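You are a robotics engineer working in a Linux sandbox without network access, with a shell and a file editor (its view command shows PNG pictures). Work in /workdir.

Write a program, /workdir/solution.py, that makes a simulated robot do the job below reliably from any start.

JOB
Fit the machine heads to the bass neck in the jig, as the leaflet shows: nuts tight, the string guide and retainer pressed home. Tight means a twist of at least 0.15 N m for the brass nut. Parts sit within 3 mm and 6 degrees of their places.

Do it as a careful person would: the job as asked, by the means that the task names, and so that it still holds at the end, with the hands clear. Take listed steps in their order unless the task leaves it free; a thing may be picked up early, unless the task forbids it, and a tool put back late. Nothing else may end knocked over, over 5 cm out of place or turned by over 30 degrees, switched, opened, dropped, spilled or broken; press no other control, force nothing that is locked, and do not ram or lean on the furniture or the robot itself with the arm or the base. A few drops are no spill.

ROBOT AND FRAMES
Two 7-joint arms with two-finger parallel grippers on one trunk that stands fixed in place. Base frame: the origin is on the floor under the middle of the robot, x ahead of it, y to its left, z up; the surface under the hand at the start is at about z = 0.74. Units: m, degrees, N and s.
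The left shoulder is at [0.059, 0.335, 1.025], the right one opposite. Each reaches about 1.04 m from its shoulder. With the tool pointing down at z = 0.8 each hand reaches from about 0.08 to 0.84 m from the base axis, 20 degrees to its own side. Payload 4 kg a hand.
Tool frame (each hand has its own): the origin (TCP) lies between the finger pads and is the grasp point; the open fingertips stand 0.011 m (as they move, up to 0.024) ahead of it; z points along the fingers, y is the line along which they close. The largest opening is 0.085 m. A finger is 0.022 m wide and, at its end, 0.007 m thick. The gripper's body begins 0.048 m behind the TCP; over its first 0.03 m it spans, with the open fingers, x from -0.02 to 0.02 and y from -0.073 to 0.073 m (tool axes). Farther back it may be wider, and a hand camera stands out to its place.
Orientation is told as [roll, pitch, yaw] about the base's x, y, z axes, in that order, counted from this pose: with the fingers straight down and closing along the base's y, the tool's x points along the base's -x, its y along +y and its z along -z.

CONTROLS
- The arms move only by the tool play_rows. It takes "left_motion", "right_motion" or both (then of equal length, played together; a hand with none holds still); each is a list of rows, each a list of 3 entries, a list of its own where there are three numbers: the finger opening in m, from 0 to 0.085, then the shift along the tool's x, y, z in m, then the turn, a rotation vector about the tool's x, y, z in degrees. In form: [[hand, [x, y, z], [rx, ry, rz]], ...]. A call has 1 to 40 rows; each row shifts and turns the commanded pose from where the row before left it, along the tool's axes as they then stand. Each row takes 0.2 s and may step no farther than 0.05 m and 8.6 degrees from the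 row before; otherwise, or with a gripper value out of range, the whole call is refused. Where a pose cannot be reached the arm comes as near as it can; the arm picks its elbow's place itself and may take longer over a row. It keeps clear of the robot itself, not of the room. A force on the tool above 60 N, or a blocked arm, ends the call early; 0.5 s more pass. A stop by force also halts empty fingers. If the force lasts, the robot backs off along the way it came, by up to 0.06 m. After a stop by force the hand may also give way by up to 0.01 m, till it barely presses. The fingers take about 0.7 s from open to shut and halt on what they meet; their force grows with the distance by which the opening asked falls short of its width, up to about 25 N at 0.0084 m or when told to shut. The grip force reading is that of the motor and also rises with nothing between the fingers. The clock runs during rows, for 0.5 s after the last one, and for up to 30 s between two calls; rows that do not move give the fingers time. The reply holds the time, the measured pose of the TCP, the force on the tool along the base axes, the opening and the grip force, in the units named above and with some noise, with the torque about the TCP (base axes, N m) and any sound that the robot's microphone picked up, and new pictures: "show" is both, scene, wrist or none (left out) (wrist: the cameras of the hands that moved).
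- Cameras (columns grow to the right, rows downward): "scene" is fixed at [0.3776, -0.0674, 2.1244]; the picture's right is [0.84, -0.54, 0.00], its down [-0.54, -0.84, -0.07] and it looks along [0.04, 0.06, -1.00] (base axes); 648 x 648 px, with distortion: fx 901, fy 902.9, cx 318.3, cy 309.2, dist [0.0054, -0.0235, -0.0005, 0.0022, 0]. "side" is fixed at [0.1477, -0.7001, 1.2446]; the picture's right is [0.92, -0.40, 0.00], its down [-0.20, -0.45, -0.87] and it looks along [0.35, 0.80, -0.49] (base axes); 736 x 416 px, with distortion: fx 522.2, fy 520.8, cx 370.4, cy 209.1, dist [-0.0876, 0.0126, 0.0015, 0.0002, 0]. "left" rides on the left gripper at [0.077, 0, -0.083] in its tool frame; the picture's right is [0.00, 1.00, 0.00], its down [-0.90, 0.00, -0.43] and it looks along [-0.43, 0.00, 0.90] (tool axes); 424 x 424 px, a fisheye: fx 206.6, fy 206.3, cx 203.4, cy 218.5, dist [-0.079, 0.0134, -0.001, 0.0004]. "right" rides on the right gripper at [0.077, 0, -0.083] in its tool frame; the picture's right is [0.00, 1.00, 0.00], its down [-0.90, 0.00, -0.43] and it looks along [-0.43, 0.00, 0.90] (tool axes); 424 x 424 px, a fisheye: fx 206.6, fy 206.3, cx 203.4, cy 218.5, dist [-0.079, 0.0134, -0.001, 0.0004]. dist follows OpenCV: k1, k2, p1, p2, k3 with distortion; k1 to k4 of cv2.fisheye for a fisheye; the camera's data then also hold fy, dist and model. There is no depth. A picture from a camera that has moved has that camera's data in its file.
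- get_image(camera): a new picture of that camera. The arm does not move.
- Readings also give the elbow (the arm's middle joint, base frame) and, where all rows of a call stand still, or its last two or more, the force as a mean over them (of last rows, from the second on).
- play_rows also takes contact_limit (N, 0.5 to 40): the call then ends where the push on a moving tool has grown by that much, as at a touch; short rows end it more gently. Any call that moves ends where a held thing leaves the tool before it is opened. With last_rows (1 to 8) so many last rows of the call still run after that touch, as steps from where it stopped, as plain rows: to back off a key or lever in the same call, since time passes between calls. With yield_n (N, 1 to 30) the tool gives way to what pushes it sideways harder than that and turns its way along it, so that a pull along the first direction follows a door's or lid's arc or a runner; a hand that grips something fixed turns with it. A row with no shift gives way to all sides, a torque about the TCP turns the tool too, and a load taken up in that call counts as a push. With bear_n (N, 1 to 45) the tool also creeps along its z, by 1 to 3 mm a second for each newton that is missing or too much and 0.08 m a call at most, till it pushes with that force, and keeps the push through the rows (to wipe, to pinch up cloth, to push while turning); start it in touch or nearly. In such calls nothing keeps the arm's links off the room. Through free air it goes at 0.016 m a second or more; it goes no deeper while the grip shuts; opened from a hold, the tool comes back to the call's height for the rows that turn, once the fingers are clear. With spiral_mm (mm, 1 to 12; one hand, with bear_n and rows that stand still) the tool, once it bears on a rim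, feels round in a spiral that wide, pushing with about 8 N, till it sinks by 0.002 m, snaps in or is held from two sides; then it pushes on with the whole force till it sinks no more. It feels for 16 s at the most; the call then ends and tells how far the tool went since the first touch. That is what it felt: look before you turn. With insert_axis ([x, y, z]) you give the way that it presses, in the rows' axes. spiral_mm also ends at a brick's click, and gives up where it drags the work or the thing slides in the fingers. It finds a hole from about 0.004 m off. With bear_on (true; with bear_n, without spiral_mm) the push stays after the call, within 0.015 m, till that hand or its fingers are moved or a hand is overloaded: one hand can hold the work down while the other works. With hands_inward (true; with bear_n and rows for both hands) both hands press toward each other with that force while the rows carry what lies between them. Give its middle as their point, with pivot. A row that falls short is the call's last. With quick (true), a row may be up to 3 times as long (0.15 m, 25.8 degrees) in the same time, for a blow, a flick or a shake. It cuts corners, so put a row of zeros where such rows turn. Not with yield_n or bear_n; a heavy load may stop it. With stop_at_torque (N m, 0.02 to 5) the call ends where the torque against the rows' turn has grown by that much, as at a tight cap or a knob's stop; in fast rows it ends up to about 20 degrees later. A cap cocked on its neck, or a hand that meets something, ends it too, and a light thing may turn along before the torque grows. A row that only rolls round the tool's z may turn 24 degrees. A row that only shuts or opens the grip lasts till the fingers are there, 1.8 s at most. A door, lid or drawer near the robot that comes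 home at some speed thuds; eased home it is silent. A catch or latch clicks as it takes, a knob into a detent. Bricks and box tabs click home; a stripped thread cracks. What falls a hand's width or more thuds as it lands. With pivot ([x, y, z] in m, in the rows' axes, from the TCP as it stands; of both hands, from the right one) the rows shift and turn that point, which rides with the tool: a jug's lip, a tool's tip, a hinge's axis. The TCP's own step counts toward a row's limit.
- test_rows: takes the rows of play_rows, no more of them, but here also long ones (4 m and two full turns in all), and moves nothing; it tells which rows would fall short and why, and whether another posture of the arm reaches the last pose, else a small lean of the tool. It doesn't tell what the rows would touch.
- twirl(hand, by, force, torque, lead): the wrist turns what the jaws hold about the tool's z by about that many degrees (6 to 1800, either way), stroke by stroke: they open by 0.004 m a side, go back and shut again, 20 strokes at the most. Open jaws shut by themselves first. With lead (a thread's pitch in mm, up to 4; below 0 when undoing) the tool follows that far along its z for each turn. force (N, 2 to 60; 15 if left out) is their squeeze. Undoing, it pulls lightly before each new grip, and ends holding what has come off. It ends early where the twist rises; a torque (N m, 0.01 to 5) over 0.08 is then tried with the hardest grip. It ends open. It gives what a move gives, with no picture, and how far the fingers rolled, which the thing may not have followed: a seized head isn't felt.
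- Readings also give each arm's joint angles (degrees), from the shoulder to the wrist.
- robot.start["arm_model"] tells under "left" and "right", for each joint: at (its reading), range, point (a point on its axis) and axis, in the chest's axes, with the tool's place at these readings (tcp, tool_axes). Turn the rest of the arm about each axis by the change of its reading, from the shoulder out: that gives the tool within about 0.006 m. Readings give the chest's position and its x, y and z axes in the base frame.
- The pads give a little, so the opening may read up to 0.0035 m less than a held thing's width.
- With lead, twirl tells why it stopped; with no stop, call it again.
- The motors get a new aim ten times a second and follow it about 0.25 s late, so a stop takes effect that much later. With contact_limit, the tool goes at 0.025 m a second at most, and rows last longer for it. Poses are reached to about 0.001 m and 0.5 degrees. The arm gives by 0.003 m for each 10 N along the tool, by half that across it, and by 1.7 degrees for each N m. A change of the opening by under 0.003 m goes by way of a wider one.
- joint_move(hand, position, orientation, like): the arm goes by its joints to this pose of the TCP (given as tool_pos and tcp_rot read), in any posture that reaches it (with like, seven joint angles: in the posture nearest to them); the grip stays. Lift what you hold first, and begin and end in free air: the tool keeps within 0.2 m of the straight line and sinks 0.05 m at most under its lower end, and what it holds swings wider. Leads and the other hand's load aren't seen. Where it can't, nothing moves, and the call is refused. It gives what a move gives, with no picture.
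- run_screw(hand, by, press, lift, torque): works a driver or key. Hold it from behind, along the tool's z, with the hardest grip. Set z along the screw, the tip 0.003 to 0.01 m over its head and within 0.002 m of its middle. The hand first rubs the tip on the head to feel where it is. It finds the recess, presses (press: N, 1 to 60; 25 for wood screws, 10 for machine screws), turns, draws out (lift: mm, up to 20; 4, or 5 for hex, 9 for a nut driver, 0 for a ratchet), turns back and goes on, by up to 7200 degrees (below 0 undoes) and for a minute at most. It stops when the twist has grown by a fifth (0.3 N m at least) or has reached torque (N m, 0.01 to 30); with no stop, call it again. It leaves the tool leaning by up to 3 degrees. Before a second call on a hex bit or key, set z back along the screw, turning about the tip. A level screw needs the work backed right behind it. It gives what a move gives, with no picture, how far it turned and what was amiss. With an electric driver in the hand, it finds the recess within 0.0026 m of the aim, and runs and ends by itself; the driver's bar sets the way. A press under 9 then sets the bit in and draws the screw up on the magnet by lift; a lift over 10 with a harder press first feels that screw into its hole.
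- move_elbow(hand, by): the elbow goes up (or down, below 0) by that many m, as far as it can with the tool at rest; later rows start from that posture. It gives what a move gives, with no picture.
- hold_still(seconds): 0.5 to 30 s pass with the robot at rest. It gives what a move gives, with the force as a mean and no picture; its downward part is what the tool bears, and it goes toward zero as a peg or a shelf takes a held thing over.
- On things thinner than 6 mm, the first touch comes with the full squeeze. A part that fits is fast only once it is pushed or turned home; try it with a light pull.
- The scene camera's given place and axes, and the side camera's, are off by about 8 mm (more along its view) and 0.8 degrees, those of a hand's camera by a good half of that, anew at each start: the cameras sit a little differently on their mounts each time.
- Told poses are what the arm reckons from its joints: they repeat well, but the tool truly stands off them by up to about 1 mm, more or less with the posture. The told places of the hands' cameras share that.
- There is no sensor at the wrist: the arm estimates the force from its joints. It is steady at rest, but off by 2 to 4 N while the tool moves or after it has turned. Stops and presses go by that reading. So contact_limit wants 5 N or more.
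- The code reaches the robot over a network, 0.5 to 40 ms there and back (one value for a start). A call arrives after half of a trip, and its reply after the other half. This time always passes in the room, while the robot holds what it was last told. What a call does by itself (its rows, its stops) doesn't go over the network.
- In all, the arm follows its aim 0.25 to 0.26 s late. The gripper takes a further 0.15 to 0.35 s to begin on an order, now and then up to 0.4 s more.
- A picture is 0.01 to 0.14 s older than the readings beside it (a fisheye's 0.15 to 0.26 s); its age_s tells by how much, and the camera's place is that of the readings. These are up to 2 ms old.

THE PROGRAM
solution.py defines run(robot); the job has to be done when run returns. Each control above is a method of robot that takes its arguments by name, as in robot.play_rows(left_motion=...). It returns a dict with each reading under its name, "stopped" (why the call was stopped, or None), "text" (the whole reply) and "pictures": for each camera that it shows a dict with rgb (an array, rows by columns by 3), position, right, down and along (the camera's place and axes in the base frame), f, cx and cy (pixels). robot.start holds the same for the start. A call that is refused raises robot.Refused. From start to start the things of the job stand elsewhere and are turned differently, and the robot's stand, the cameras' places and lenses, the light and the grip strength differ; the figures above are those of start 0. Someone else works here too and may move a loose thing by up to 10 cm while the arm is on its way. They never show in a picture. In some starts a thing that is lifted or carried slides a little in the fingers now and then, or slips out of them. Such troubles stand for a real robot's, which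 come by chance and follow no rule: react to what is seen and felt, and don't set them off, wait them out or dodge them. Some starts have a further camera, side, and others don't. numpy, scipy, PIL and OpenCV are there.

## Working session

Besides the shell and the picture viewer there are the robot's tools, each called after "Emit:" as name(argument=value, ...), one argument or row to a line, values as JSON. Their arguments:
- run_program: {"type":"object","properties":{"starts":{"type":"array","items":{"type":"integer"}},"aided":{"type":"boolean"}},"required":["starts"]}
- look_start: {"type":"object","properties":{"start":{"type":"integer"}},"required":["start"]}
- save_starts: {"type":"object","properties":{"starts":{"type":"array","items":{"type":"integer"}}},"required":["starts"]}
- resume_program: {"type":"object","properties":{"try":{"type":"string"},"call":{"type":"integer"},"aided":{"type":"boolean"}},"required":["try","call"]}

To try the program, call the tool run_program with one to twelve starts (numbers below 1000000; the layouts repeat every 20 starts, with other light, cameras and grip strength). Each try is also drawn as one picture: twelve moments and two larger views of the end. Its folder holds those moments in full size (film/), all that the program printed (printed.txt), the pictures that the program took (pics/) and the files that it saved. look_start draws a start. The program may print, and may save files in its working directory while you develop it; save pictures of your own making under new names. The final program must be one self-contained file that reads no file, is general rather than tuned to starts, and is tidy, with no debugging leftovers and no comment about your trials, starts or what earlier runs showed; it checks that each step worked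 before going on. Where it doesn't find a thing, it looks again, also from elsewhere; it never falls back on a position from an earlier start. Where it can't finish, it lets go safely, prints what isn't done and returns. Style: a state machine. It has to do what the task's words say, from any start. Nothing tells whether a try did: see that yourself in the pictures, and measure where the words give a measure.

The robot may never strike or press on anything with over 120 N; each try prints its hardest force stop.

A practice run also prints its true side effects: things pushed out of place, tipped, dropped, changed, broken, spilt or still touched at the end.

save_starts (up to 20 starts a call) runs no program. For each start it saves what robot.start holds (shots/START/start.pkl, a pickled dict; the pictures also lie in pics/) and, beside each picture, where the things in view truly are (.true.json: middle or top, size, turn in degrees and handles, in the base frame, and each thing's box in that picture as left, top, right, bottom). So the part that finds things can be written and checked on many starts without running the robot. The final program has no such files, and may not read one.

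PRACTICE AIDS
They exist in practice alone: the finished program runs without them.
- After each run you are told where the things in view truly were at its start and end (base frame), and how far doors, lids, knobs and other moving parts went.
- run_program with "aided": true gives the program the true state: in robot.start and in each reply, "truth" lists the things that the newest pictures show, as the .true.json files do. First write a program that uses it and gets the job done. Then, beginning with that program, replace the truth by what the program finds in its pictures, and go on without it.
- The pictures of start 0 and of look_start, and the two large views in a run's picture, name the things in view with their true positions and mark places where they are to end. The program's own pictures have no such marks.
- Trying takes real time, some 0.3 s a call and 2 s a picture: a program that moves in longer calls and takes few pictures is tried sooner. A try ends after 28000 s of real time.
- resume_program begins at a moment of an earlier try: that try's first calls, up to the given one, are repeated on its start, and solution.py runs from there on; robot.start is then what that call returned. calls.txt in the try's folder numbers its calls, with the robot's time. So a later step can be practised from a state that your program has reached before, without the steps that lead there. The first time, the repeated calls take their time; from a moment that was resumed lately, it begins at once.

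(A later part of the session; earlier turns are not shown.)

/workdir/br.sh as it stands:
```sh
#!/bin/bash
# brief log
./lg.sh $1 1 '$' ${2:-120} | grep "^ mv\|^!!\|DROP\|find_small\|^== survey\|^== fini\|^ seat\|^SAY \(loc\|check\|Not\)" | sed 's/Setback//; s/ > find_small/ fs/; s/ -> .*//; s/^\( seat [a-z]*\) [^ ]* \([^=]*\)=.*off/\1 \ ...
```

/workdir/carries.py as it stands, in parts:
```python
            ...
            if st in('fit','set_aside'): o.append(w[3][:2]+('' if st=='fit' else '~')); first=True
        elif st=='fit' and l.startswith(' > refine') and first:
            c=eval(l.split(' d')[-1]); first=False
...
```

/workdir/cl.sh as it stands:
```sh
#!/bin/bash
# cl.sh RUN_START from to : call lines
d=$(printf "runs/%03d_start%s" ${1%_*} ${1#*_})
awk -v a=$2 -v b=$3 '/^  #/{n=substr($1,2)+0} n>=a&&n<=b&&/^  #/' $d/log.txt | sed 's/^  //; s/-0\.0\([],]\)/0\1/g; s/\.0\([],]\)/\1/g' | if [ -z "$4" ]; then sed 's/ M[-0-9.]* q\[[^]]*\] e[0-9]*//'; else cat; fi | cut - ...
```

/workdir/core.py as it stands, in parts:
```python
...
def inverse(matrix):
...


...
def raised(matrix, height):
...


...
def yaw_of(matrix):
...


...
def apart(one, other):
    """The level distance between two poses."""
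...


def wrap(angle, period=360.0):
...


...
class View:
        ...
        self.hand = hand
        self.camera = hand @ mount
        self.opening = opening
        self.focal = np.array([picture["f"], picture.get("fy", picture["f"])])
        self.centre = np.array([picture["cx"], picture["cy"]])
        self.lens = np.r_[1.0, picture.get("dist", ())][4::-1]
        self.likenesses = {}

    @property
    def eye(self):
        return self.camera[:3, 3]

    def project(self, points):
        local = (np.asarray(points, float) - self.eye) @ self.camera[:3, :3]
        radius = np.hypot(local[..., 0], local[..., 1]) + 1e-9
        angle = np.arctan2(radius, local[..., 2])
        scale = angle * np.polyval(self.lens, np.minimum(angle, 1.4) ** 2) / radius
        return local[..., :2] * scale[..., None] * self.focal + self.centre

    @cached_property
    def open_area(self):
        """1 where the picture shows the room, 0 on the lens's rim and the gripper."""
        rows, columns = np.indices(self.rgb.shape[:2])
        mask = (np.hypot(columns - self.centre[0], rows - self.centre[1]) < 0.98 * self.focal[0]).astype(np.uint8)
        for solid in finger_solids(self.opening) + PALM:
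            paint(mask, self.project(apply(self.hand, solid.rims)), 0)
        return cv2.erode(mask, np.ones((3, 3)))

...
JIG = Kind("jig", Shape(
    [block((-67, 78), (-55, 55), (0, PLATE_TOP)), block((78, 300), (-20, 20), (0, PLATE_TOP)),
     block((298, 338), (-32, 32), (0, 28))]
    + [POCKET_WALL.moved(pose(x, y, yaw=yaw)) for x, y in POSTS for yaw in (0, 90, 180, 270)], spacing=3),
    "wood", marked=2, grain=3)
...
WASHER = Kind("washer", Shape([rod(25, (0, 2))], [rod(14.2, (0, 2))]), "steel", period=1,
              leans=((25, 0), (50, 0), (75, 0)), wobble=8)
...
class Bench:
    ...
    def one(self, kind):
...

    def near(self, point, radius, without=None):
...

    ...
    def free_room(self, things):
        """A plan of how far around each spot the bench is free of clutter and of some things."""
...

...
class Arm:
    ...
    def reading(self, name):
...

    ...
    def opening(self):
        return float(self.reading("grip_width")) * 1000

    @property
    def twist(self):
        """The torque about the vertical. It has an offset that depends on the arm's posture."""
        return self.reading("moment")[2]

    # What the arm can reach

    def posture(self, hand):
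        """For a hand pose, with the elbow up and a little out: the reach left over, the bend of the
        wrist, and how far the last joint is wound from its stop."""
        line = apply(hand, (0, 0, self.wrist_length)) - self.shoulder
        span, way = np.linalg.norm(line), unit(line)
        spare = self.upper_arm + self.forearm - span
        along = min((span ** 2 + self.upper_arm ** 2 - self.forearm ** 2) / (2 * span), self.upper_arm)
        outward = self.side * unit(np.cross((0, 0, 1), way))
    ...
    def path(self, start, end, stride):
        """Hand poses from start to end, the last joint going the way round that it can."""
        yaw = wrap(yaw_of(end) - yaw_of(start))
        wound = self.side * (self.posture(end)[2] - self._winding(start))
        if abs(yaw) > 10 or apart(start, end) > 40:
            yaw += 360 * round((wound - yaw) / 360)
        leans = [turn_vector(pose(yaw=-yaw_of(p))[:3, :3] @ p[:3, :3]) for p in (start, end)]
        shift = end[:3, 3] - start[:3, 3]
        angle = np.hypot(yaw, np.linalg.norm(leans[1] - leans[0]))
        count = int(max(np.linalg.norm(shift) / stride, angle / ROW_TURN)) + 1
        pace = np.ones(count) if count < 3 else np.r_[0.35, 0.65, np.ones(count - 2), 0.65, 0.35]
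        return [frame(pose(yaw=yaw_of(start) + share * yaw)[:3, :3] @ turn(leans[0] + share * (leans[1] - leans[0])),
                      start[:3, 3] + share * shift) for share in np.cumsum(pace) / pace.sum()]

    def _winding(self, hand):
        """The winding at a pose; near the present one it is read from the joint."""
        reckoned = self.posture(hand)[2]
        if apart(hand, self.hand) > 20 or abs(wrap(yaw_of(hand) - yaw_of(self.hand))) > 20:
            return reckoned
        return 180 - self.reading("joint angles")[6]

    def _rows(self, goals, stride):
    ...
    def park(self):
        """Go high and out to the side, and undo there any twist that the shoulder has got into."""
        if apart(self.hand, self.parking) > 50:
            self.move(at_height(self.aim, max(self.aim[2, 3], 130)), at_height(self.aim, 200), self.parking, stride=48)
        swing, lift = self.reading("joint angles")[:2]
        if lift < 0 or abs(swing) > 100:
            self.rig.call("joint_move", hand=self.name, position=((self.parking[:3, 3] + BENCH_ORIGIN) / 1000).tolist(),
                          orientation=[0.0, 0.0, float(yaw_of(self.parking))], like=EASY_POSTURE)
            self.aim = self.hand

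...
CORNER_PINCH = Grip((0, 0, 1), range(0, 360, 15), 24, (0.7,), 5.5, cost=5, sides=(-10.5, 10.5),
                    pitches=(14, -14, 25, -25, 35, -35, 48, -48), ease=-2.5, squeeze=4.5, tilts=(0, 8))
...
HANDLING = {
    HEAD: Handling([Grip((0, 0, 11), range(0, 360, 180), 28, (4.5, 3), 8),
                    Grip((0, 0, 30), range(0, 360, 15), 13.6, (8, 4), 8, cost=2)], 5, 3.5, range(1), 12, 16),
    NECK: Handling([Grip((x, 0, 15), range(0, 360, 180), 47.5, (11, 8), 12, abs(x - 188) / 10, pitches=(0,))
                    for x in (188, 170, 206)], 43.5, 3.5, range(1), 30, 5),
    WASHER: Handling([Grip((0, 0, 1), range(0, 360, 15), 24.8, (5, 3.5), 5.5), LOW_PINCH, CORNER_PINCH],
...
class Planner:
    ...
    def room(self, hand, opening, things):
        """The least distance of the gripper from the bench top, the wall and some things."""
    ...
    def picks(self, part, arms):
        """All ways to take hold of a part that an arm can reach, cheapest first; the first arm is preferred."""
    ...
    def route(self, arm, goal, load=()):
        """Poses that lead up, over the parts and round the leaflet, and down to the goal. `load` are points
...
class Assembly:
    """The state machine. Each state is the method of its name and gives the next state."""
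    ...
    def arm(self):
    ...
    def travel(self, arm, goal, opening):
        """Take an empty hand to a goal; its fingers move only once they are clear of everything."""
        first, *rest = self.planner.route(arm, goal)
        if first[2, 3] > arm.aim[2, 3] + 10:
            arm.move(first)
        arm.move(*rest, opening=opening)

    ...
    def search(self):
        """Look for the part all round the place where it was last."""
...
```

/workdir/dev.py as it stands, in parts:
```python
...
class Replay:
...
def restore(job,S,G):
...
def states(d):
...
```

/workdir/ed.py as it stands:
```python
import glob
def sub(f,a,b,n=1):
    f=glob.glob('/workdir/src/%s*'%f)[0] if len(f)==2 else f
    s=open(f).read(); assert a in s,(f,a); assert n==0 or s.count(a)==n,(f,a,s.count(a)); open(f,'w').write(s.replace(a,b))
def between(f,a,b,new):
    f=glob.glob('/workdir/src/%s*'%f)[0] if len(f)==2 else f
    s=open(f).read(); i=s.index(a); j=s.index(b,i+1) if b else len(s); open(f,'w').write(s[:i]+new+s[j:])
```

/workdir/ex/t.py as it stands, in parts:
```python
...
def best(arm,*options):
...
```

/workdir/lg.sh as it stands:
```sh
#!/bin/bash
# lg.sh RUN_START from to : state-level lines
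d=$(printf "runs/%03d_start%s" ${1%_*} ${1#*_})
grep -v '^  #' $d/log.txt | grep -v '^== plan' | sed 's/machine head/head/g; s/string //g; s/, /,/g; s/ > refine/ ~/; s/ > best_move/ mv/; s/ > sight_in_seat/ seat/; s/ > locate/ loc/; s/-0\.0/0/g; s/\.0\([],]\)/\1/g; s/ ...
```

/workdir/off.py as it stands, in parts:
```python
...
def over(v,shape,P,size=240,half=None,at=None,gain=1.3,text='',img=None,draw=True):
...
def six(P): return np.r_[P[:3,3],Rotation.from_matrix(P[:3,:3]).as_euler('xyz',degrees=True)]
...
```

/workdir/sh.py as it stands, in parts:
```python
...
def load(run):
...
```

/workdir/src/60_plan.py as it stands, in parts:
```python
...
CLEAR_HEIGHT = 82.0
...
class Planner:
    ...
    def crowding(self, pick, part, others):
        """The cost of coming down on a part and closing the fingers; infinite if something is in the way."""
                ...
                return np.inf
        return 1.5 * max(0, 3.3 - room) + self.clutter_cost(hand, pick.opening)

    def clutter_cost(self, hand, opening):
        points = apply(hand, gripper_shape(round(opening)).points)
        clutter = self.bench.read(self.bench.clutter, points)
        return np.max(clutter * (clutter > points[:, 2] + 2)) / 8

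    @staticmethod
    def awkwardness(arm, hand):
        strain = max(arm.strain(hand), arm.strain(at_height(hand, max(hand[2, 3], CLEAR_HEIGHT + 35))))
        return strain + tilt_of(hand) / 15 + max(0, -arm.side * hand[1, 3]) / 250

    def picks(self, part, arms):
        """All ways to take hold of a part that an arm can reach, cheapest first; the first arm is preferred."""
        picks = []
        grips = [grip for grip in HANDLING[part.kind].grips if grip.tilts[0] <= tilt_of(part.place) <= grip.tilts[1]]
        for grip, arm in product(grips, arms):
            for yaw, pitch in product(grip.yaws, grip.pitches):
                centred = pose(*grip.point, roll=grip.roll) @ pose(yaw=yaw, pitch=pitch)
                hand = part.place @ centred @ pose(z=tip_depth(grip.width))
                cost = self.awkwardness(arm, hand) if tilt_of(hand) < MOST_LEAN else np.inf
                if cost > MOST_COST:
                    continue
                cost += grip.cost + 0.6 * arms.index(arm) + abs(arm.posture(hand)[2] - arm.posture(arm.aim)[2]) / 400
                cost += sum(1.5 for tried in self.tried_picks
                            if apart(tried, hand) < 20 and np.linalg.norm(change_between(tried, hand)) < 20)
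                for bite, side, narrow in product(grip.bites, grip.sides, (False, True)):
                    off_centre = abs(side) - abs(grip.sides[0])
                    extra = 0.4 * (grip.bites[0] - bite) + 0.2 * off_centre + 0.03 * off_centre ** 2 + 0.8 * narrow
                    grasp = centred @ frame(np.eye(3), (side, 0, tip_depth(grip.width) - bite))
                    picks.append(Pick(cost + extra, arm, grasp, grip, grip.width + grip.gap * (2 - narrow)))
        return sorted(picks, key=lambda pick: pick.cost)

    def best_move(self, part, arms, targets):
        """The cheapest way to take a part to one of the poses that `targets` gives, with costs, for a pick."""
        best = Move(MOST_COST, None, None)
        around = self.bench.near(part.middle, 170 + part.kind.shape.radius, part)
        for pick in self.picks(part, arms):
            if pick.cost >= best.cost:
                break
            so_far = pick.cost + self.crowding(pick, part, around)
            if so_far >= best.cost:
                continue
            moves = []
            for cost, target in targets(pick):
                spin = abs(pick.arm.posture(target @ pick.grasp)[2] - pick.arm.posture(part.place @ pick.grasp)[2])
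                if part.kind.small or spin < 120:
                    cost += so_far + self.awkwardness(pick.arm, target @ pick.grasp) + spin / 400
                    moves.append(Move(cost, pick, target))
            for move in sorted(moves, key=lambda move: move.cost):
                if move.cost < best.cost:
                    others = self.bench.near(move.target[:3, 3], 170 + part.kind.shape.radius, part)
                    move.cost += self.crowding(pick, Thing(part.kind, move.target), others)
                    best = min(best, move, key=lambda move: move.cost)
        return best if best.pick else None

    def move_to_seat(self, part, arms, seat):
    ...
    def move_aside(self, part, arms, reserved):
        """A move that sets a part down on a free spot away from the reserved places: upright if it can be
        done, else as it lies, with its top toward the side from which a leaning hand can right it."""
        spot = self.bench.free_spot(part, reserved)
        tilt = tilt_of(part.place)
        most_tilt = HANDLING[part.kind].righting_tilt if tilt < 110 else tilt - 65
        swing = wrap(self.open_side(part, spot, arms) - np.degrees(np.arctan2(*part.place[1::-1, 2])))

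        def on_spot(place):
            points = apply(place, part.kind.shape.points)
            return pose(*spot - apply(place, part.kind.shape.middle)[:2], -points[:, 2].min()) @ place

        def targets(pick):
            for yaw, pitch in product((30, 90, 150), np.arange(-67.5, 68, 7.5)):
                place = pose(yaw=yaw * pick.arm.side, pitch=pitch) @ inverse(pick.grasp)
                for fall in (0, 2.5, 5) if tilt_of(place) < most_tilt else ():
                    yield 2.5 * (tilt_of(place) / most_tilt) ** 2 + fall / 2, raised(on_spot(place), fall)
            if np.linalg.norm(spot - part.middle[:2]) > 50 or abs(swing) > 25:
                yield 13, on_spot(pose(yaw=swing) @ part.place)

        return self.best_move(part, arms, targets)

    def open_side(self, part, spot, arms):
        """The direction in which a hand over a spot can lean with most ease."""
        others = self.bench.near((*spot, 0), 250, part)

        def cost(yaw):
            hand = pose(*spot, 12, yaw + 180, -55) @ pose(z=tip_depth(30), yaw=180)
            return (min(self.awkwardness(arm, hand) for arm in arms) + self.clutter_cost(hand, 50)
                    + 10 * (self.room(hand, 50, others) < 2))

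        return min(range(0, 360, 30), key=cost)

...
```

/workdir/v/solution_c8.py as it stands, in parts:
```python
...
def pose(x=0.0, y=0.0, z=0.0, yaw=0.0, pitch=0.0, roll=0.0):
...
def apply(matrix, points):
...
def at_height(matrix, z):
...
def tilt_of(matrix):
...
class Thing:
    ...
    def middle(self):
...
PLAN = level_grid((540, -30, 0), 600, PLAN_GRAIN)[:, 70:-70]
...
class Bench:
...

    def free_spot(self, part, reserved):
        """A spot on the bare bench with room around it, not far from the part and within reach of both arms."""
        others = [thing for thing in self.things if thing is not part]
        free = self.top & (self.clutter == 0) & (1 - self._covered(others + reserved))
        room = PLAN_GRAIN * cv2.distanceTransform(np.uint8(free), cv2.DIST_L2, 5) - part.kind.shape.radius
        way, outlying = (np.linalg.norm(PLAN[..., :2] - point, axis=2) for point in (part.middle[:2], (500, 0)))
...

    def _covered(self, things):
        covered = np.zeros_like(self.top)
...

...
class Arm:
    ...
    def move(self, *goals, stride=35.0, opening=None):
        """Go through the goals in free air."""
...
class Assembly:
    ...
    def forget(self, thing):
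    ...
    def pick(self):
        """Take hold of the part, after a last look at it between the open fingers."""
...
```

```bash
cd /workdir && ./cl.sh 47_217 241 252 1 | grep -v PIC | cut -c1-200; echo; ./cl.sh 47_217 281 300 1 | grep -v PIC | cut -c1-200; python3 - <<'E'
import pickle
s=pickle.load(open('/workdir/runs/047_start217/start.pkl','rb')); print(s['arm_model']['left']['range'])
g=open('/workdir/runs/047_start217/replies.pkl','rb')
for i in range(1,293):
    n,r=pickle.load(g)
    if i in(247,289,292): print(i,[l for l in r['text'].split('\n') if not l.startswith(('left_','right_','chest','clock'))])
E
```

```text
#242 443s l survey/move [8] p[630.8,149.4,146.9] r[0,-0.1,65] w84.8/0 F[4,2,1] M0.06 q[45,60,69,66,126,-85,-51] e489
#244 446s l survey/move [12] p[709.3,145.2,146.8] r[-0.1,-0.1,125] w84.8/0 F[5,2,2] M0.02 q[33,69,72,39,117,-96,-121] e431
#246 455s l use/park/move [40] p[567,412,288.2] r[0.2,0.1,-162.4] w84.8/0 F[-4,-1,-3] M0.07 q[-4,29,10,71,175,-80,176] e653 left hand out of reach, approached as far as the arm can: row 40 (row 40: jo
#247 456s l use/park/move [18] p[567.1,411.7,288.1] r[0.2,0,-162.4] w84.8/0 F[-4,-1,-3] M-0.05 q[-4,29,10,71,175,-80,176] e652 left hand out of reach, approached as far as the arm can: row 1 (row 1: j
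#248 457s r recover/grip [2] p[499.6,-539.2,330.5] r[-0.1,-0.1,-60] w85.1/0 F[0,0,-3] M0.2 q[-52,32,-50,70,24,89,127] e645
#249 458s r recover/withdraw/rise [2] p[499.6,-539.2,341] r[-0.1,-0.2,-60] w85.1/0 F[0,-1,-1] M-0.05 q[-52,32,-50,68,24,90,127] e646
#250 476s l use/park/move [34] p[500.8,540,330.3] r[0.2,-0.1,59.8] w84.8/0 F[3,2,1] M-0.19 q[11,35,69,72,147,-93,-7] e625
#251 481s r locate/move [20] p[534.1,-33,107.4] r[0.1,0,-100] w85.1/0 F[-1,0,-4] M0.1 q[16,48,-30,77,26,61,30] e567

#281 535s l search/move [15] p[472,351.8,126.8] r[0,0.3,149.9] w84.8/0 F[6,1,2] M0.07 q[44,53,84,110,124,-73,-92] e532
#283 537s l search/move [9] p[385.9,204.8,126.8] r[0,-0.1,149.9] w84.8/0 F[7,2,2] M-0.12 q[74,54,92,121,123,-74,-107] e530
#285 549s l locate/move [12] p[579.1,16.5,105.4] r[0.1,-0.1,149.9] w84.8/0 F[6,1,1] M-0.15 q[60,69,79,67,114,-88,-145] e430
#287 551s l locate/move [8] p[509.5,-104.2,105.9] r[0,-0.1,149.9] w84.8/0 F[6,1,2] M0.03 q[71,70,79,62,112,-90,-161] e421
#289 554s l pick/move [8] p[551.8,-85.4,98.3] r[-0.1,-0.1,166.8] w34.0/0 F[6,0,1] M-0.05 q[65,77,91,56,100,-98,-175] e371 left hand out of reach, approached as far as the arm can: row 4 (row 4: joint 
#290 555s l recover/grip [2] p[551.8,-85.4,98.3] r[-0.1,-0.1,166.8] w40.0/0 F[6,0,1] M-0.04 q[65,77,91,56,100,-98,-175] e371
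#291 556s l recover/withdraw/rise [2] p[552,-85.5,107.8] r[-0.1,-0.1,166.8] w40.0/0 F[6,0,2] M-0.03 q[65,79,96,55,96,-102,-175] e360
#292 566s l locate/move [4] p[543.8,-94.2,108.7] r[0.2,0.4,166.4] w85.1/0 F[5,2,3] M-0.08 q[66,82,103,56,90,-105,-175] e340 left hand out of reach, approached as far as the arm can: row 1 (row 1: join
#293 567s l recover/grip [2] p[543.7,-94.3,108.8] r[0.2,0.4,166.4] w85.1/0 F[5,2,3] M-0.06 q[66,82,103,56,90,-105,-175] e340
#294 568s l recover/withdraw/rise [2] p[543.6,-93.7,118.3] r[0.3,0.4,166.4] w85.1/0 F[6,1,4] M-0.08 q[66,79,99,56,94,-103,-175] e359
#295 577s l locate/move [4] p[543.6,-93.6,118.3] r[0.2,0.4,166.4] w85.1/0 F[6,0,4] M-0.05 q[66,79,99,56,94,-103,-176] e359 left hand out of reach, approached as far as the arm can: row 1 (row 1: joint
#296 578s l recover/grip [2] p[543.6,-93.6,118.3] r[0.2,0.4,166.4] w85.1/0 F[6,0,4] M-0.1 q[66,79,99,56,94,-103,-176] e359
#297 579s l recover/withdraw/rise [2] p[542.5,-93.2,127.7] r[0.2,0.4,165.9] w85.1/0 F[6,1,2] M-0.14 q[66,78,99,55,94,-104,-175] e365
#298 588s l locate/move [4] p[542.5,-93.3,127.7] r[0.2,0.4,165.9] w85.1/0 F[5,1,2] M-0.06 q[66,78,99,55,94,-104,-175] e365 left hand out of reach, approached as far as the arm can: row 1 (row 1: joint
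#299 589s l recover/grip [2] p[542.5,-93.3,127.7] r[0.2,0.4,165.9] w85.1/0 F[5,1,3] M-0.08 q[66,78,99,55,94,-104,-175] e365
#300 590s l recover/withdraw/rise [2] p[541.4,-94.3,137.5] r[0.2,0.3,165.4] w85.1/0 F[5,1,1] M-0.07 q[66,77,100,55,95,-105,-175] e372
[[-175.0, 175.0], [-126.0, 126.0], [-175.0, 175.0], [2.0, 145.0], [-175.0, 175.0], [-117.0, 117.0], [-175.0, 175.0]]
247 ['left hand out of reach, approached as far as the arm can: row 1 (row 1: joint 5, 7 at its end (1 is at the shoulder); short by 0.009 m and 8.0 degrees)', "left joints allow a turn about the tool's z of: [0.0, -360.0]"]
289 ['left hand out of reach, approached as far as the arm can: row 4 (row 4: joint 7 at its end (1 is at the shoulder); short by 0.019 m and 7.0 degrees)', "left joints allow a turn about the tool's z of: [360.0, 0.0]"]
292 ['left hand out of reach, approached as far as the arm can: row 1 (row 1: joint 7 at its end (1 is at the shoulder); short by 0.013 m and 1.0 degrees)', "left joints allow a turn about the tool's z of: [350.0, 0.0]"]
```

```bash
cd /workdir && ./lg.sh 47_219 1 '$' 150 | grep -B4 "out of reach')" | head -12
```

```text
(no output)
```

```bash
cd /workdir && grep "^  #[0-9]* [0-9]*s l " runs/047_start217/log.txt | grep -n "q\[[-0-9]*,[-0-9]*,[-0-9]*,[-0-9]*,[-0-9]*,-" | head -1; for r in runs/0[34]*/log.txt; do n=$(grep -c "q\[[-0-9]*,[-0-9]*,[-0-9]*,[-0-9]*,[-0-9]*,-" $r); [ $n -gt 0 ] && echo $r $n; done; ./cl.sh 47_217 150 176 1 | grep -v PIC | cut -c1-150; grep -n "!! set_aside.*out of reach" -B6 runs/047_start219/log.txt | head -8 | cut -c1-330
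```

```text
90:  #161 317s l set_down/carry/move [34] p[617.9,312.9,33.1] r[0.3,52.3,90.1] w28.1/19 F[6,1,-1] M-0.66 q[-5,71,37,70,104,-97,-31] e415
runs/030_start124/log.txt 11
runs/047_start217/log.txt 139
#151 283s l locate/move [8] p[508.7,153.2,106.1] r[0,0,-153.5] w84.8/0 F[1,1,1] M0.05 q[33,36,18,96,-14,49,-36] e622
#153 297s l pick/move [33] p[524.7,238,91.4] r[0,-42.1,-25.3] w43.6/0 F[-7,1,1] M0.24 q[-30,43,-43,137,166,32,46] e593
#155 300s l pick/feel_to [13, 9] p[524,239,40.4] r[0,-42.2,-25.3] w43.6/0 F[0,-1,0] M0.1 q[-33,58,-47,138,162,44,58] e512
#156 301s l pick/home_in/move [2] p[524.1,238.9,40.6] r[0,-42.2,-25.3] w43.6/0 F[0,-1,0] M0.1 q[-33,58,-47,138,162,44,58] e512
#157 302s l pick/home_in/move [2] p[525.1,238.8,40.7] r[0,-42.2,-25.3] w43.6/0 F[1,-1,-1] M0.07 q[-33,58,-47,138,162,44,58] e512
#158 304s l pick/feel_to [8, 6] p[525,238.4,29] r[0.2,-41.7,-25.4] w43.6/0 F[1,0,0] M-0.03 q[-34,62,-49,137,160,46,62] e489
#159 306s l pick/grip [2] p[525,238.4,28.9] r[0.2,-41.7,-25.4] w28.1/19 F[2,0,0] M-0.07 q[-34,62,-49,137,160,46,62] e489
#160 308s l pick/move [8] p[524.9,238.4,46.6] r[0.2,-41.7,-25.4] w28.1/20 F[0,0,-1] M-0.05 q[-34,58,-50,137,158,43,62] e512
#161 317s l set_down/carry/move [34] p[617.9,312.9,33.1] r[0.3,52.3,90.1] w28.1/19 F[6,1,-1] M-0.66 q[-5,71,37,70,104,-97,-31] e415
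#162 319s l set_aside/set_down/feel_to [10, 6] p[618.1,312.7,25.2] r[-0.1,52.7,89.7] w28.1/20 F[1,-2,0] M-0.03 q[-5,72,37,70,103,-97,-30] e409 TOUCH
#163 321s l set_down/let_go/grip [2] p[618.1,312.7,25.2] r[-0.1,52.7,89.7] w44.5/0 F[1,-2,0] M-0.05 q[-5,72,37,70,103,-97,-30] e409
#164 323s l let_go/withdraw/rise [8] p[618.3,313.4,107.1] r[0,52.5,89.9] w44.5/0 F[2,-1,0] M-0.36 q[-4,64,38,71,107,-100,-35] e466
#165 326s l search/move [11] p[703.1,369.8,127] r[-0.2,0.1,90.2] w84.8/0 F[1,-1,2] M0.04 q[17,64,62,54,127,-85,-62] e467
#167 328s l search/move [9] p[532.2,370.5,126.9] r[0.1,-0.2,90.1] w84.8/0 F[2,0,2] M0.03 q[34,49,67,97,132,-68,-44] e559
#169 331s l search/move [15] p[565.8,402.9,126.5] r[-0.2,-0.1,179.7] w84.8/0 F[3,1,4] M-0.09 q[31,61,82,90,119,-83,-125] e482
#171 334s l search/move [9] p[566.1,233,127.7] r[0.1,-0.1,179.9] w84.8/0 F[4,1,1] M-0.11 q[50,63,84,89,117,-85,-143] e470
#173 340s l locate/move [3] p[565.8,251,106.7] r[0.1,-0.1,179.9] w84.8/0 F[2,1,1] M-0.19 q[48,64,82,91,116,-83,-140] e462
#175 342s l locate/move [8] p[565.7,390.3,106.4] r[0.1,-0.1,179.8] w84.8/0 F[2,0,2] M0.0 q[32,63,81,91,117,-81,-125] e471
1695-  #1315 2302s r pick/home_in/move [2] p[460.7,293.0,35.5] r[0.0,-45.1,-0.4] w58.5/0 F[0,-2,1] M0.15 q[60,75,-37,55,89,73,66] e401
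1696-  #1316 2305s r pick/feel_to [11, 6.0] p[460.2,292.9,21.0] r[0.1,-45.3,-0.5] w58.5/0 F[1,1,3] M0.14 q[61,76,-36,55,89,72,65] e392
1697-  #1317 2307s r pick/grip [2] p[459.1,294.7,23.0] r[0.1,-45.1,-0.1] w44.0/21 F[-2,1,6] M-0.09 q[60,76,-36,55,89,72,65] e394
1698-  #1318 2309s r pick/move [8] p[459.5,292.6,35.8] r[-0.3,-44.9,0.1] w44.0/21 F[1,1,-1] M0.07 q[60,74,-36,55,88,73,66] e403
1699-== set_aside guide13 guide #1318 pic280 2309s cpu289
1700-  #1319 2312s r set_down/carry/move [30] p[462.4,287.6,114.7] r[0.4,-25.0,-24.1] w44.0/21 F[2,1,1] M-0.03 q[66,81,-44,5,69,96,90] e358 right hand out of reach, approached as far as the arm can: row 12 (row 12: joint 4 at its end (1 is at the shoulder); short by 0.002 m and 8.0 degrees)
1701:!! set_aside Setback('the right hand fell short of its goal (out of reach)')
--
```

```bash
cd /workdir && grep -h "joint_move" runs/*/log.txt | cut -c1-200 | head -5; for r in 47_209 47_214; do ./br.sh $r | cut -c1-90 | awk '/DROP/{n++} n>=2' | grep -v "^ seat" | uniq | head -44; echo; done
```

```text
  #2 11s l orient/use/park joint_move[[0.5, 0.54, 1.07], [0.0, 0.0, 59.99999999999999], [0, 25, -35, 80, 15, 78, 120]] p[500.2,539.6,330.1] r[0.0,0.0,60.2] w85.1/0 F[0,-1,0] M-0.02 q[-28,25,-5,70,2,85
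  #10 24s r orient/use/park joint_move[[0.5, -0.54, 1.07], [0.0, 0.0, -59.99999999999999], [0, 25, -35, 80, 15, 78, 120]] p[500.0,-539.8,329.9] r[-0.2,0.0,-60.2] w85.1/0 F[2,2,2] M0.04 q[-28,25,-5,70,
SAY TEST DROP
!! fit ('the neck is not in the fingers')
 mv right cost 0.8/2.1 w48/72 [377.5,-221.7,29.6,-90.3,9]
!! check ('the head does not sit right')
SAY check: the head does not sit right
 mv right cost 0.1/0.1 w28/44 [510.2,-50.8,42.1,-178.6,0]
!! check ('the head does not sit right')
SAY check: the head does not sit right
 mv right cost 1.3/1.4 w28/44 [458.3,-49.6,44,-1.8,9.1]
!! check ('the head does not sit right')
SAY check: the head does not sit right
 mv right cost 1.2/1.3 w28/44 [459.4,15.8,44.1,-178.9,8.1]
 mv right cost 1.8/1.8 w48/72 [310.7,-232.7,47.1,-89.3,0]
 mv right cost 0.1/0.1 w25/36 [607.3,-170.9,36.7,-162.7,0]
 mv right cost 0.1/0.2 w25/36 [607.2,-224.9,36.7,-162.9,0]
 mv right cost 0.1/0.1 w25/36 [606.9,-278.8,36.7,-163.4,0]
SAY TEST DROP
!! fit ('the washer is not in the fingers')
 fs washer [520.6,-169.3,0,-1.4,0] 0.60=0.66*0.91 err[1.6,-1.3,0] t0
 mv NONE
!! plan ('there is no room to take hold of the washer')
 mv NONE
!! plan ('there is no room to take hold of the washer')
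 mv NONE
!! plan ('there is no room to take hold of the washer')
 mv NONE
!! plan ('there is no room to take hold of the washer')
 mv NONE
!! plan ('there is no room to take hold of the washer')
 mv NONE
!! plan ('there is no room to take hold of the washer')
 mv NONE
!! plan ('there is no room to take hold of the washer')
 mv NONE
!! plan ('there is no room to take hold of the washer')
 mv NONE
!! plan ('there is no room to take hold of the washer')
 mv NONE
!! plan ('there is no room to take hold of the washer')
 mv NONE
!! plan ('there is no room to take hold of the washer')
 mv NONE
!! plan ('there is no room to take hold of the washer')
 mv NONE

SAY TEST DROP
!! fit ('the washer is not in the fingers')
 fs washer [473.1,-61.4,0,-56.7,0] 0.49=0.58*0.85 err[0.1,-0.4,0] t0
 mv NONE
!! plan ('there is no room to take hold of the washer')
 mv NONE
!! plan ('there is no room to take hold of the washer')
 mv NONE
!! plan ('there is no room to take hold of the washer')
 mv NONE
!! plan ('there is no room to take hold of the washer')
 mv NONE
!! plan ('there is no room to take hold of the washer')
 mv NONE
!! plan ('there is no room to take hold of the washer')
 mv NONE
!! plan ('there is no room to take hold of the washer')
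 mv NONE
!! plan ('there is no room to take hold of the washer')
 mv NONE
!! plan ('there is no room to take hold of the washer')
 mv NONE
!! plan ('there is no room to take hold of the washer')
 mv NONE
!! plan ('there is no room to take hold of the washer')
 mv NONE
!! plan ('there is no room to take hold of the washer')
 mv NONE
!! plan ('there is no room to take hold of the washer')
 mv NONE
!! plan ('there is no room to take hold of the washer')
 mv NONE
!! plan ('there is no room to take hold of the washer')
 mv NONE
!! plan ('there is no room to take hold of the washer')
 mv NONE
!! plan ('there is no room to take hold of the washer')
 mv NONE
!! plan ('there is no room to take hold of the washer')
 mv NONE
!! plan ('there is no room to take hold of the washer')
 mv NONE
!! plan ('there is no room to take hold of the washer')
 mv NONE
```

```bash
cd /workdir && for r in runs/019* runs/020* runs/032* runs/034* runs/047*; do grep -v "^  #" $r/log.txt | grep -B1 "^!! \(fit\|set_aside\|pick\).*\(left the\|not in the fing\)" | grep -v "^--" | paste - - | grep -v "TEST DROP" | sed 's/cpu[0-9]*//; s/Setback.*left the.*/LEFT/; s/ > refine//; s/\[.*\]//' | cut -c1-110 | sed "s|^|${r#runs/} |"; done; cat > /tmp/a.py <<'E'
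import sys; sys.path.insert(0,'/workdir')
from off import *
import dev,core
for d in ('runs/047_start209','runs/047_start214'):
    S=[S for S in dev.states(d) if S['state']=='plan'][-1]
    j=Assembly(dev.Replay(d)); dev.restore(j,S,vars(core)); part=j.part; pl=j.planner
    print(six(inverse(j.bench.one(JIG).place)@part.place))
    around=j.bench.near(part.middle,200,part); res=[]
    for p in pl.picks(part,j.arms):
        h=part.place@p.grasp
        if abs(h[1,1])<0.9 or p.grip is HANDLING[WASHER].grips[0]: continue
        r=min(pl.room(raised(h,z),o,around) for z,o in[(2,p.opening),(2,24),(14,p.opening),(30,p.opening)])
        r0=min(pl.room(raised(h,z),o,around) for z,o in[(2,p.opening),(2,24)])
        res.append((round(r0,1),round(r,1),round(p.cost,1),p.arm.name,p.grip is CORNER_PINCH,six(h).round()))
    for x in sorted(res,key=lambda x:-x[0])[:5]: print(*x)
E
python3 /tmp/a.py
```

```text
019_start103 == fit head1 head #108 pic39 188s 	!! fit LEFT
019_start103 == fit head3 head #190 pic60 323s 	!! fit LEFT
019_start108 == fit head1 head #111 pic39 193s 	!! fit LEFT
020_start116 == fit head3 head #165 pic51 277s 	!! fit LEFT
020_start116  machine head 	!! pick LEFT
020_start116  nut 	!! pick Setback('the nut is not in the fingers')
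020_start139  string retainer 	!! pick Setback('the string retainer is not in the fingers')
032_start206  nut 	!! pick Setback('the nut is not in the fingers')
032_start210 == set_aside head0 guide #77 pic33 158s 	!! set_aside LEFT
032_start210  machine head 	!! pick LEFT
032_start211  machine head 	!! pick Setback('the machine head is not in the fingers')
032_start211 == fit guide13 guide #1017 pic170 1654s 	!! fit LEFT
032_start212 == fit head1 head #109 pic39 211s 	!! fit LEFT
032_start212 == fit head1 head #197 pic72 445s 	!! fit LEFT
034_start209  string guide 	!! pick LEFT
034_start217  nut 	!! pick Setback('the nut is not in the fingers')
047_start200  washer 	!! pick Setback('the washer is not in the fingers')
047_start200  washer 	!! pick Setback('the washer is not in the fingers')
047_start208  washer 	!! pick Setback('the washer is not in the fingers')
047_start208  washer 	!! pick LEFT
047_start208  washer 	!! pick Setback('the washer is not in the fingers')
047_start208  washer 	!! pick LEFT
047_start208  washer 	!! pick LEFT
047_start209 == set_aside head1 head #141 pic48 272s 	!! set_aside LEFT
047_start214 == fit head1 head #109 pic39 201s 	!! fit LEFT
047_start219 == set_aside neck4 nut #391 pic128 767s 	!! set_aside LEFT
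047_start219  nut 	!! pick Setback('the nut is not in the fingers')
[151.56  35.2   -0.03  -0.     0.    92.44]
0.2 -6.1 7.5 right True [ 525. -169.   26.   -0.  -35. -178.]
0.2 -6.3 8.3 right True [ 525. -169.   26.   -0.  -35. -178.]
0.2 -6.1 8.5 right True [ 525. -169.   26.    0.   35.    2.]
0.2 -6.3 9.3 right True [ 525. -169.   26.    0.   35.    2.]
-0.2 -9.8 10.7 left True [ 511. -172.   24.   -0.   48. -163.]
[144.11  39.09   0.    -0.    -0.    59.47]
2.2 -5.3 9.6 right True [483. -64.  24.   0.  48. -16.]
2.1 -3.4 7.5 right True [478. -62.  26.  -0. -35. 179.]
2.1 -3.4 8.0 right True [478. -62.  26.   0.  35.  -1.]
2.1 -3.6 8.3 right True [478. -62.  26.  -0. -35. 179.]
2.1 -3.6 8.8 right True [478. -62.  26.   0.  35.  -1.]
```

```bash
cd /workdir && cat > /tmp/e.py <<'E'
from ed import *
sub('50','''    # What the arm can reach
''','''    @property
    def wrist_flipped(self):
        """A move with a leaning hand can leave the wrist bent the other way."""
        return self.reading("joint angles")[5] < 0

    @property
    def contorted(self):
        swing, lift = self.reading("joint angles")[:2]
        return self.wrist_flipped or lift < 0 or abs(swing) > 130

    # What the arm can reach
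''')
sub('50','''(self.posture(end)[2] - self._winding(start))''','''(self._winding(end) - self._winding(start))''')
sub('50','''        reckoned = self.posture(hand)[2]
        if apart(hand, self.hand) > 20 or abs(wrap(yaw_of(hand) - yaw_of(self.hand))) > 20:
            return reckoned
        return 180 - self.reading("joint angles")[6]
''','''        if apart(hand, self.hand) < 20 and abs(wrap(yaw_of(hand) - yaw_of(self.hand))) < 20:
            return 180 - self.reading("joint angles")[6]
        reckoned = self.posture(hand)[2]
        return (reckoned + 180) % 360 if self.wrist_flipped else reckoned
''')
sub('50','''undo there any twist that the shoulder has got into."""''','''undo there any contortion that the arm has got into."""''')
sub('50','''        swing, lift = self.reading("joint angles")[:2]
        if lift < 0 or abs(swing) > 100:
''','''        if self.contorted or abs(self.reading("joint angles")[0]) > 100:
''')
sub('70','''        first, *rest = self.planner.route(arm, goal)
''','''        if arm.wrist_flipped:
            arm.park()
        first, *rest = self.planner.route(arm, goal)
''')
E
python3 - < /tmp/e.py; cat > /tmp/q.py <<'E'
import re,glob,numpy as np
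Q=[]
for f in glob.glob('runs/03[24]*/log.txt')+glob.glob('runs/047*/log.txt'):
    for l in open(f):
        m=re.search(r' q\[([-0-9,]*)\]',l)
        if m:
            q=list(map(int,m[1].split(','))); Q.append(q)
            if q[1]<3 or abs(q[0])>110 or abs(q[2])>120: print(f[5:17],l[:170].strip())
Q=np.array(Q); print(Q.min(0),Q.max(0))
E
python3 /tmp/q.py | tail -12; grep -h "joint_move" runs/*/log.txt | wc -l
```

```text
034_start218 #2 6s r orient/move [4] p[480.1,-300.4,309.9] r[-0.1,-7.9,-10.0] w85.1/0 F[-1,2,0] M0.0 q[127,-34,88,96,41,81,127] e636
034_start218 #4 8s r orient/move [10] p[480.0,-100.5,309.7] r[-0.1,-7.8,-10.0] w85.1/0 F[1,1,0] M-0.12 q[167,-36,104,84,42,84,107] e631
034_start218 #6 10s r orient/move [10] p[480.9,-46.2,310.2] r[0.2,-8.1,-10.0] w85.1/0 F[-1,1,-1] M-0.24 q[175,-48,90,78,57,97,95] e571 right hand out of reach, approached as far as
034_start218 #7 11s r recover/grip [2] p[480.8,-46.7,310.3] r[0.1,-8.3,-10.0] w85.1/0 F[1,2,0] M-0.12 q[175,-48,90,78,57,97,95] e571
034_start218 #8 12s r recover/withdraw/rise [2] p[481.7,-47.7,320.7] r[0.6,-8.1,-10.6] w85.1/0 F[0,1,-1] M-0.33 q[175,-47,90,77,56,98,95] e574
034_start218 #9 16s r use/park/move [20] p[501.4,-538.9,333.3] r[-0.2,-0.1,-59.7] w85.1/0 F[1,4,1] M-0.08 q[116,-51,85,71,54,106,106] e555
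032_start212 #1 4s l use/park/move [17] p[499.8,539.8,330.4] r[-0.1,0.1,60.0] w85.1/0 F[2,0,-1] M0.11 q[115,-44,97,72,44,98,113] e592
047_start219 #592 1091s r survey/move [18] p[267.8,-344.0,146.8] r[0.0,0.0,-134.9] w85.1/0 F[0,1,-1] M-0.09 q[-12,2,-8,140,1,38,48] e705
047_start219 #812 1453s l search/move [9] p[205.6,82.1,127.3] r[0.1,0.0,150.1] w85.1/0 F[1,2,1] M-0.08 q[114,28,74,132,-38,47,16] e655
[ -96  -51 -109    1  -69 -107 -176] [175 111 105 143 175 116 176]
2
```

```bash
cd /workdir && cat > /tmp/e.py <<'E'
from ed import *
sub('50','''        swing, lift = self.reading("joint angles")[:2]
        return self.wrist_flipped or lift < 0 or abs(swing) > 130
''','''        """Whether the wrist or the shoulder has gone over."""
        return self.wrist_flipped or self.reading("joint angles")[1] < -5
''')
sub('70','''        if arm.wrist_flipped:''','''        if arm.contorted:''')
sub('60','''    def picks(self, part, arms):''','''    @staticmethod
    def passage(arm, start, end):
        """The cost of the way between two hand poses: it may lead out of reach, or so near to a straight
        wrist that this flips."""
        hands = arm.path(*(at_height(hand, CLEAR_HEIGHT + 45) for hand in (start, end)), 40)
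        spare, bend, _ = np.transpose([arm.posture(hand) for hand in hands[::2]])
        return np.inf if spare.min() < 0 else 10 * (bend.max() > 112) + max(0, 25 - bend.min()) / 6

    def picks(self, part, arms):''')
sub('60','''                    move.cost += self.crowding(pick, Thing(part.kind, move.target), others)
''','''                    move.cost += self.crowding(pick, Thing(part.kind, move.target), others)
                if move.cost < best.cost:
                    move.cost += self.passage(pick.arm, part.place @ pick.grasp, move.target @ pick.grasp)
''')
between('60','        spot = self.bench.free_spot(part, reserved)','    def open_side','''        spots = {arm: self.bench.free_spot(part, reserved, arm.shoulder) for arm in arms}
        open_sides = {arm: self.open_side(part, spot, arms) for arm, spot in spots.items()}
        tilt = tilt_of(part.place)
        most_tilt = HANDLING[part.kind].righting_tilt if tilt < 110 else tilt - 65

        def on_spot(place, spot):
            points = apply(place, part.kind.shape.points)
            return pose(*spot - apply(place, part.kind.shape.middle)[:2], -points[:, 2].min()) @ place

        def targets(pick):
            spot = spots[pick.arm]
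            for yaw, pitch in product((30, 90, 150), np.arange(-67.5, 68, 7.5)):
                place = pose(yaw=yaw * pick.arm.side, pitch=pitch) @ inverse(pick.grasp)
                for fall in (0, 2.5, 5) if tilt_of(place) < most_tilt else ():
                    yield 2.5 * (tilt_of(place) / most_tilt) ** 2 + fall / 2, raised(on_spot(place, spot), fall)
            swing = wrap(open_sides[pick.arm] - np.degrees(np.arctan2(*part.place[1::-1, 2])))
            if np.linalg.norm(spot - part.middle[:2]) > 50 or abs(swing) > 25:
                yield 13, on_spot(pose(yaw=swing) @ part.place, spot)

        return self.best_move(part, arms, targets)

''')
sub('60','''            return (min(self.awkwardness(arm, hand) for arm in arms) + self.clutter_cost(hand, 50)
                    + 10 * (self.room(hand, 50, others) < 2))
''','''            upright = pose(*spot, 30, yaw)
            return (min(self.awkwardness(arm, hand) + self.passage(arm, hand, upright) for arm in arms)
                    + self.clutter_cost(hand, 50) + 10 * (self.room(hand, 50, others) < 2))
''')
between('40','    def free_spot','    def _covered','''    def free_spot(self, part, reserved, shoulder):
        """A spot on the bare bench with room around it, near the part and within easy reach from a shoulder."""
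        others = [thing for thing in self.things if thing is not part]
        room = self.free_room(others + reserved) - part.kind.shape.radius
        way, outlying, reach = (np.linalg.norm(PLAN[..., :2] - point[:2], axis=2)
                                for point in (part.middle, (500, 0), shoulder))
        merit = (np.minimum(room, 45 + tilt_of(part.place) / 4) - 0.03 * way - 0.15 * np.maximum(outlying - 200, 0)
                 - np.maximum(reach - 700, 0))
        return PLAN.reshape(-1, 3)[merit.argmax(), :2]

''')
E
python3 - < /tmp/e.py; ./build.sh; sed -n '/def best_move/,/return best if/p' src/60_plan.py | tail -12; cat > pt.py <<'E'
"""pt.py part runs...: replan every recorded plan state, old (v/solution_c8.py) against new"""
import sys; sys.path.insert(0,'/workdir'); sys.path.insert(0,'/workdir/v')
from off import *
import dev,core,glob,solution_c8 as old
def plan(M,d,S):
    j=M.Assembly(dev.Replay(d)); dev.restore(j,S,vars(M)); c=j.bench.one(M.CRADLE)
    if M is old or int(d[5:8])<45: j.forget(c)
    t=time.time()
    try: j.plan()
    except M.Setback: pass
    m=j.move
    return (m and (round(m.cost,1),m.pick.arm.name,six(j.part.place@m.pick.grasp).round(),six(m.target@m.pick.grasp).round())),time.time()-t,j
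for d in sorted(sum([glob.glob('runs/'+a) for a in sys.argv[2:]],[]))[int(sys.argv[1])::2]:
    last=None
    for S in dev.states(d):
        if S['state']!='plan': continue
        p=S['things'][S['part']][1]
        if last is not None and apart(last,p)<3: continue
        last=p
        (a,ta,_),(b,tb,j)=plan(old,d,S),plan(core,d,S)
        if str(a)!=str(b) or b is None: print(d[5:],S['call'],j.part.kind.name,'t%.0f'%tilt_of(p),'\n   ',*(a or[None]),'%.0fs'%ta,'\n   ',*(b or [None]),'%.0fs'%tb,flush=True)
E
(python3 pt.py 0 '047*' '032*' > /tmp/o0 & python3 pt.py 1 '047*' '032*' > /tmp/o1; wait); cat /tmp/o0 /tmp/o1 | sed 's/\. */ /g; s/  */ /g' | paste - - - | cut -c1-230
```

```text
                spin = abs(pick.arm.posture(target @ pick.grasp)[2] - pick.arm.posture(part.place @ pick.grasp)[2])
                if part.kind.small or spin < 120:
                    cost += so_far + self.awkwardness(pick.arm, target @ pick.grasp) + spin / 400
                    moves.append(Move(cost, pick, target))
            for move in sorted(moves, key=lambda move: move.cost):
                if move.cost < best.cost:
                    others = self.bench.near(move.target[:3, 3], 170 + part.kind.shape.radius, part)
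                    move.cost += self.crowding(pick, Thing(part.kind, move.target), others)
                if move.cost < best.cost:
                    move.cost += self.passage(pick.arm, part.place @ pick.grasp, move.target @ pick.grasp)
                    best = min(best, move, key=lambda move: move.cost)
        return best if best.pick else None
032_start212 161 machine head t90 	 13 3 right [399 215 33 16 -14 -20 ] [515 336 40 0 68 -90 ] 4s 	 12 7 right [394 217 31 17 -29 -25 ] [ 450 -147 40 -0 60 -30 ] 4s
032_start206 226 nut t90 	 12 2 right [623 -77 30 -0 -0 178 ] [ 539 185 30 0 45 -150 ] 4s 	 12 3 right [628 -77 27 -0 -15 178 ] [ 520 183 30 0 38 -150 ] 4s
032_start211 270 nut t0 	 2 1 right [ 527 -149 37 -0 -0 -83 ] [570 159 27 0 8 -90 ] 1s 	 2 1 right [ 527 -149 37 -0 -0 -83 ] [540 162 27 0 8 -90 ] 1s
047_start208 265 nut t0 	 2 8 right [445 -68 25 0 0 14 ] [405 -61 25 0 0 -30 ] 0s 	 2 6 left [445 -68 25 0 0 14 ] [507 211 25 0 0 30 ] 0s
047_start208 289 nut t0 	 0 9 right [ 506 -314 25 0 -0 -85 ] [408 -66 25 0 0 -30 ] 0s 	 0 9 right [ 506 -314 25 0 -0 -85 ] [411 -60 25 0 0 -30 ] 0s
047_start214 160 machine head t100 	 11 4 right [551 50 29 -0 -40 103 ] [ 675 296 25 -0 53 -150 ] 6s 	 11 1 right [551 50 29 -0 -40 103 ] [ 345 -124 25 0 53 -30 ] 5s
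047_start214 276 machine head t102 	 12 0 left [ 443 223 26 0 -42 -111 ] [521 301 44 0 53 90 ] 3s 	 12 2 left [443 223 26 -0 42 69 ] [565 269 44 -0 -53 90 ] 3s
047_start214 549 washer t0 	 None 18s 	 None 18sTraceback (most recent call last):
  File "/workdir/pt.py", line 20, in <module>
    (a,ta,_),(b,tb,j)=plan(old,d,S),plan(core,d,S)
                      ~~~~^^^^^^^^^
  File "/workdir/pt.py", line 9, in plan
    try: j.plan()
         ~~~~~~^^
  File "/workdir/v/solution_c8.py", line 1781, in plan
    self.move = (planner.move_aside if part.kind.small else planner.shift_neck)(part, arms, self.reserved())
                ~~~~~~~~~~~~~~~~~~~~~~~~~~~~~~~~~~~~~~~~~~~~~~~~~~~~~~~~~~~~~~~^^^^^^^^^^^^^^^^^^^^^^^^^^^^^
  File "/workdir/v/solution_c8.py", line 1351, in shift_neck
    cradled = Thing(NECK, self.bench.one(CRADLE).place)
                          ^^^^^^^^^^^^^^^^^^^^^^^^^^^^
AttributeError: 'NoneType' object has no attribute 'place'
Traceback (most recent call last):
  File "/workdir/pt.py", line 20, in <module>
    (a,ta,_),(b,tb,j)=plan(old,d,S),plan(core,d,S)
                      ~~~~^^^^^^^^^
  File "/workdir/pt.py", line 9, in plan
    try: j.plan()
         ~~~~~~^^
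  File "/workdir/v/solution_c8.py", line 1781, in plan
    self.move = (planner.move_aside if part.kind.small else planner.shift_neck)(part, arms, self.reserved())
                ~~~~~~~~~~~~~~~~~~~~~~~~~~~~~~~~~~~~~~~~~~~~~~~~~~~~~~~~~~~~~~~^^^^^^^^^^^^^^^^^^^^^^^^^^^^^
  File "/workdir/v/solution_c8.py", line 1351, in shift_neck
    cradled = Thing(NECK, self.bench.one(CRADLE).place)
                          ^^^^^^^^^^^^^^^^^^^^^^^^^^^^
AttributeError: 'NoneType' object has no attribute 'place'
```

```bash
cd /workdir && sed -i "s/if S\['state'\]!='plan': continue/if S['state']!='plan' or S['things'][S['part']][0]=='neck': continue/" pt.py && (python3 pt.py 0 '047_start20[09]' '047_start21[79]' '034*' > /tmp/o0 & python3 pt.py 1 '047_start20[09]' '047_start21[79]' '034*' > /tmp/o1; wait); cat /tmp/o0 /tmp/o1 | sed 's/\.  */ /g; s/  */ /g' | paste - - - | cut -c1-230
```

```text
047_start217 152 machine head t102 	 7.5 left [525 238 29 0 -42 -25.] [618 313 24 0 53 90.] 4s 	 11.5 left [525 238 29 0 -42 -25.] [618 313 24 0 53 90.] 8s
047_start217 258 nut t52 	 7.7 right [ 618 -3 34 -24 -2 -153.] [474 245 34 0 15 -90.] 3s 	 7.7 right [ 618 -3 34 -24 -2 -153.] [435 248 34 0 15 -90.] 3s
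047_start217 288 nut t0 	 1.2 left [ 590 -69 37 -0 -0 -178.] [501 -18 25 0 0 150.] 0s 	 1.3 left [ 590 -69 37 -0 -0 -178.] [507 -39 25 0 0 150.] 1s
034_start217 206 nut t51 	 7.7 left [620 13 32 23 -2 164.] [472 253 33 0 15 150.] 3s 	 7.0 right [ 617 -2 32 -23 -2 -154.] [501 -6 32 0 15 -90.] 2s
034_start219 326 nut t90 	 9.3 right [ 475 -262 29 -0 -30 8.] [384 277 29 -0 22 -90.] 4s 	 9.3 right [ 475 -262 29 -0 -30 8.] [381 277 29 -0 22 -90.] 5s
047_start209 412 string retainer t0 	 0.1 right [ 461 -410 36 0 -0 -151.] [ 402 -153 36 0 0 -90.] 1s 	 0.1 right [ 461 -410 36 0 -0 -136.] [ 405 -156 36 0 0 -90.] 1s
047_start209 772 washer t0 	 None 18s 	 None 19s
047_start219 314 string retainer t0 	 0.8 left [471 -50 36 -0 0 1.] [549 228 36 0 0 30.] 1s 	 0.6 right [ 471 -50 36 0 -0 -179.] [ 558 129 36 0 0 -150.] 1s
047_start219 344 nut t0 	 6.6 right [ 473 -130 25 -0 0 3.] [ 369 -134 25 0 0 -30.] 2s 	 6.7 left [ 473 -130 25 -0 0 3.] [489 266 25 0 0 30.] 2s
047_start219 378 nut t90 	 9.7 right [ 474 -262 30 -0 -30 8.] [294 226 29 0 30 -90.] 4s 	 9.7 right [ 474 -262 30 -0 -30 8.] [304 231 29 -0 30 -30.] 4s
047_start219 1270 string guide t90 	 15.6 right [514 49 25 -0 -0 -93.] [315 -9 25 -0 -0 -90.] 4s 	 16.1 left [514 49 25 0 0 87.] [471 291 25 0 0 30.] 5s
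047_start219 1304 string guide t90 	 15.6 left [472 292 25 0 0 90.] [303 6 25 0 0 90.] 3s 	 15.6 left [472 292 25 0 0 90.] [474 294 25 0 0 30.] 3s
047_start219 1478 string guide t90 	 15.5 left [473 296 25 0 0 90.] [303 6 25 0 0 90.] 3s 	 15.5 left [473 296 25 0 0 90.] [474 294 25 0 0 30.] 3s
```

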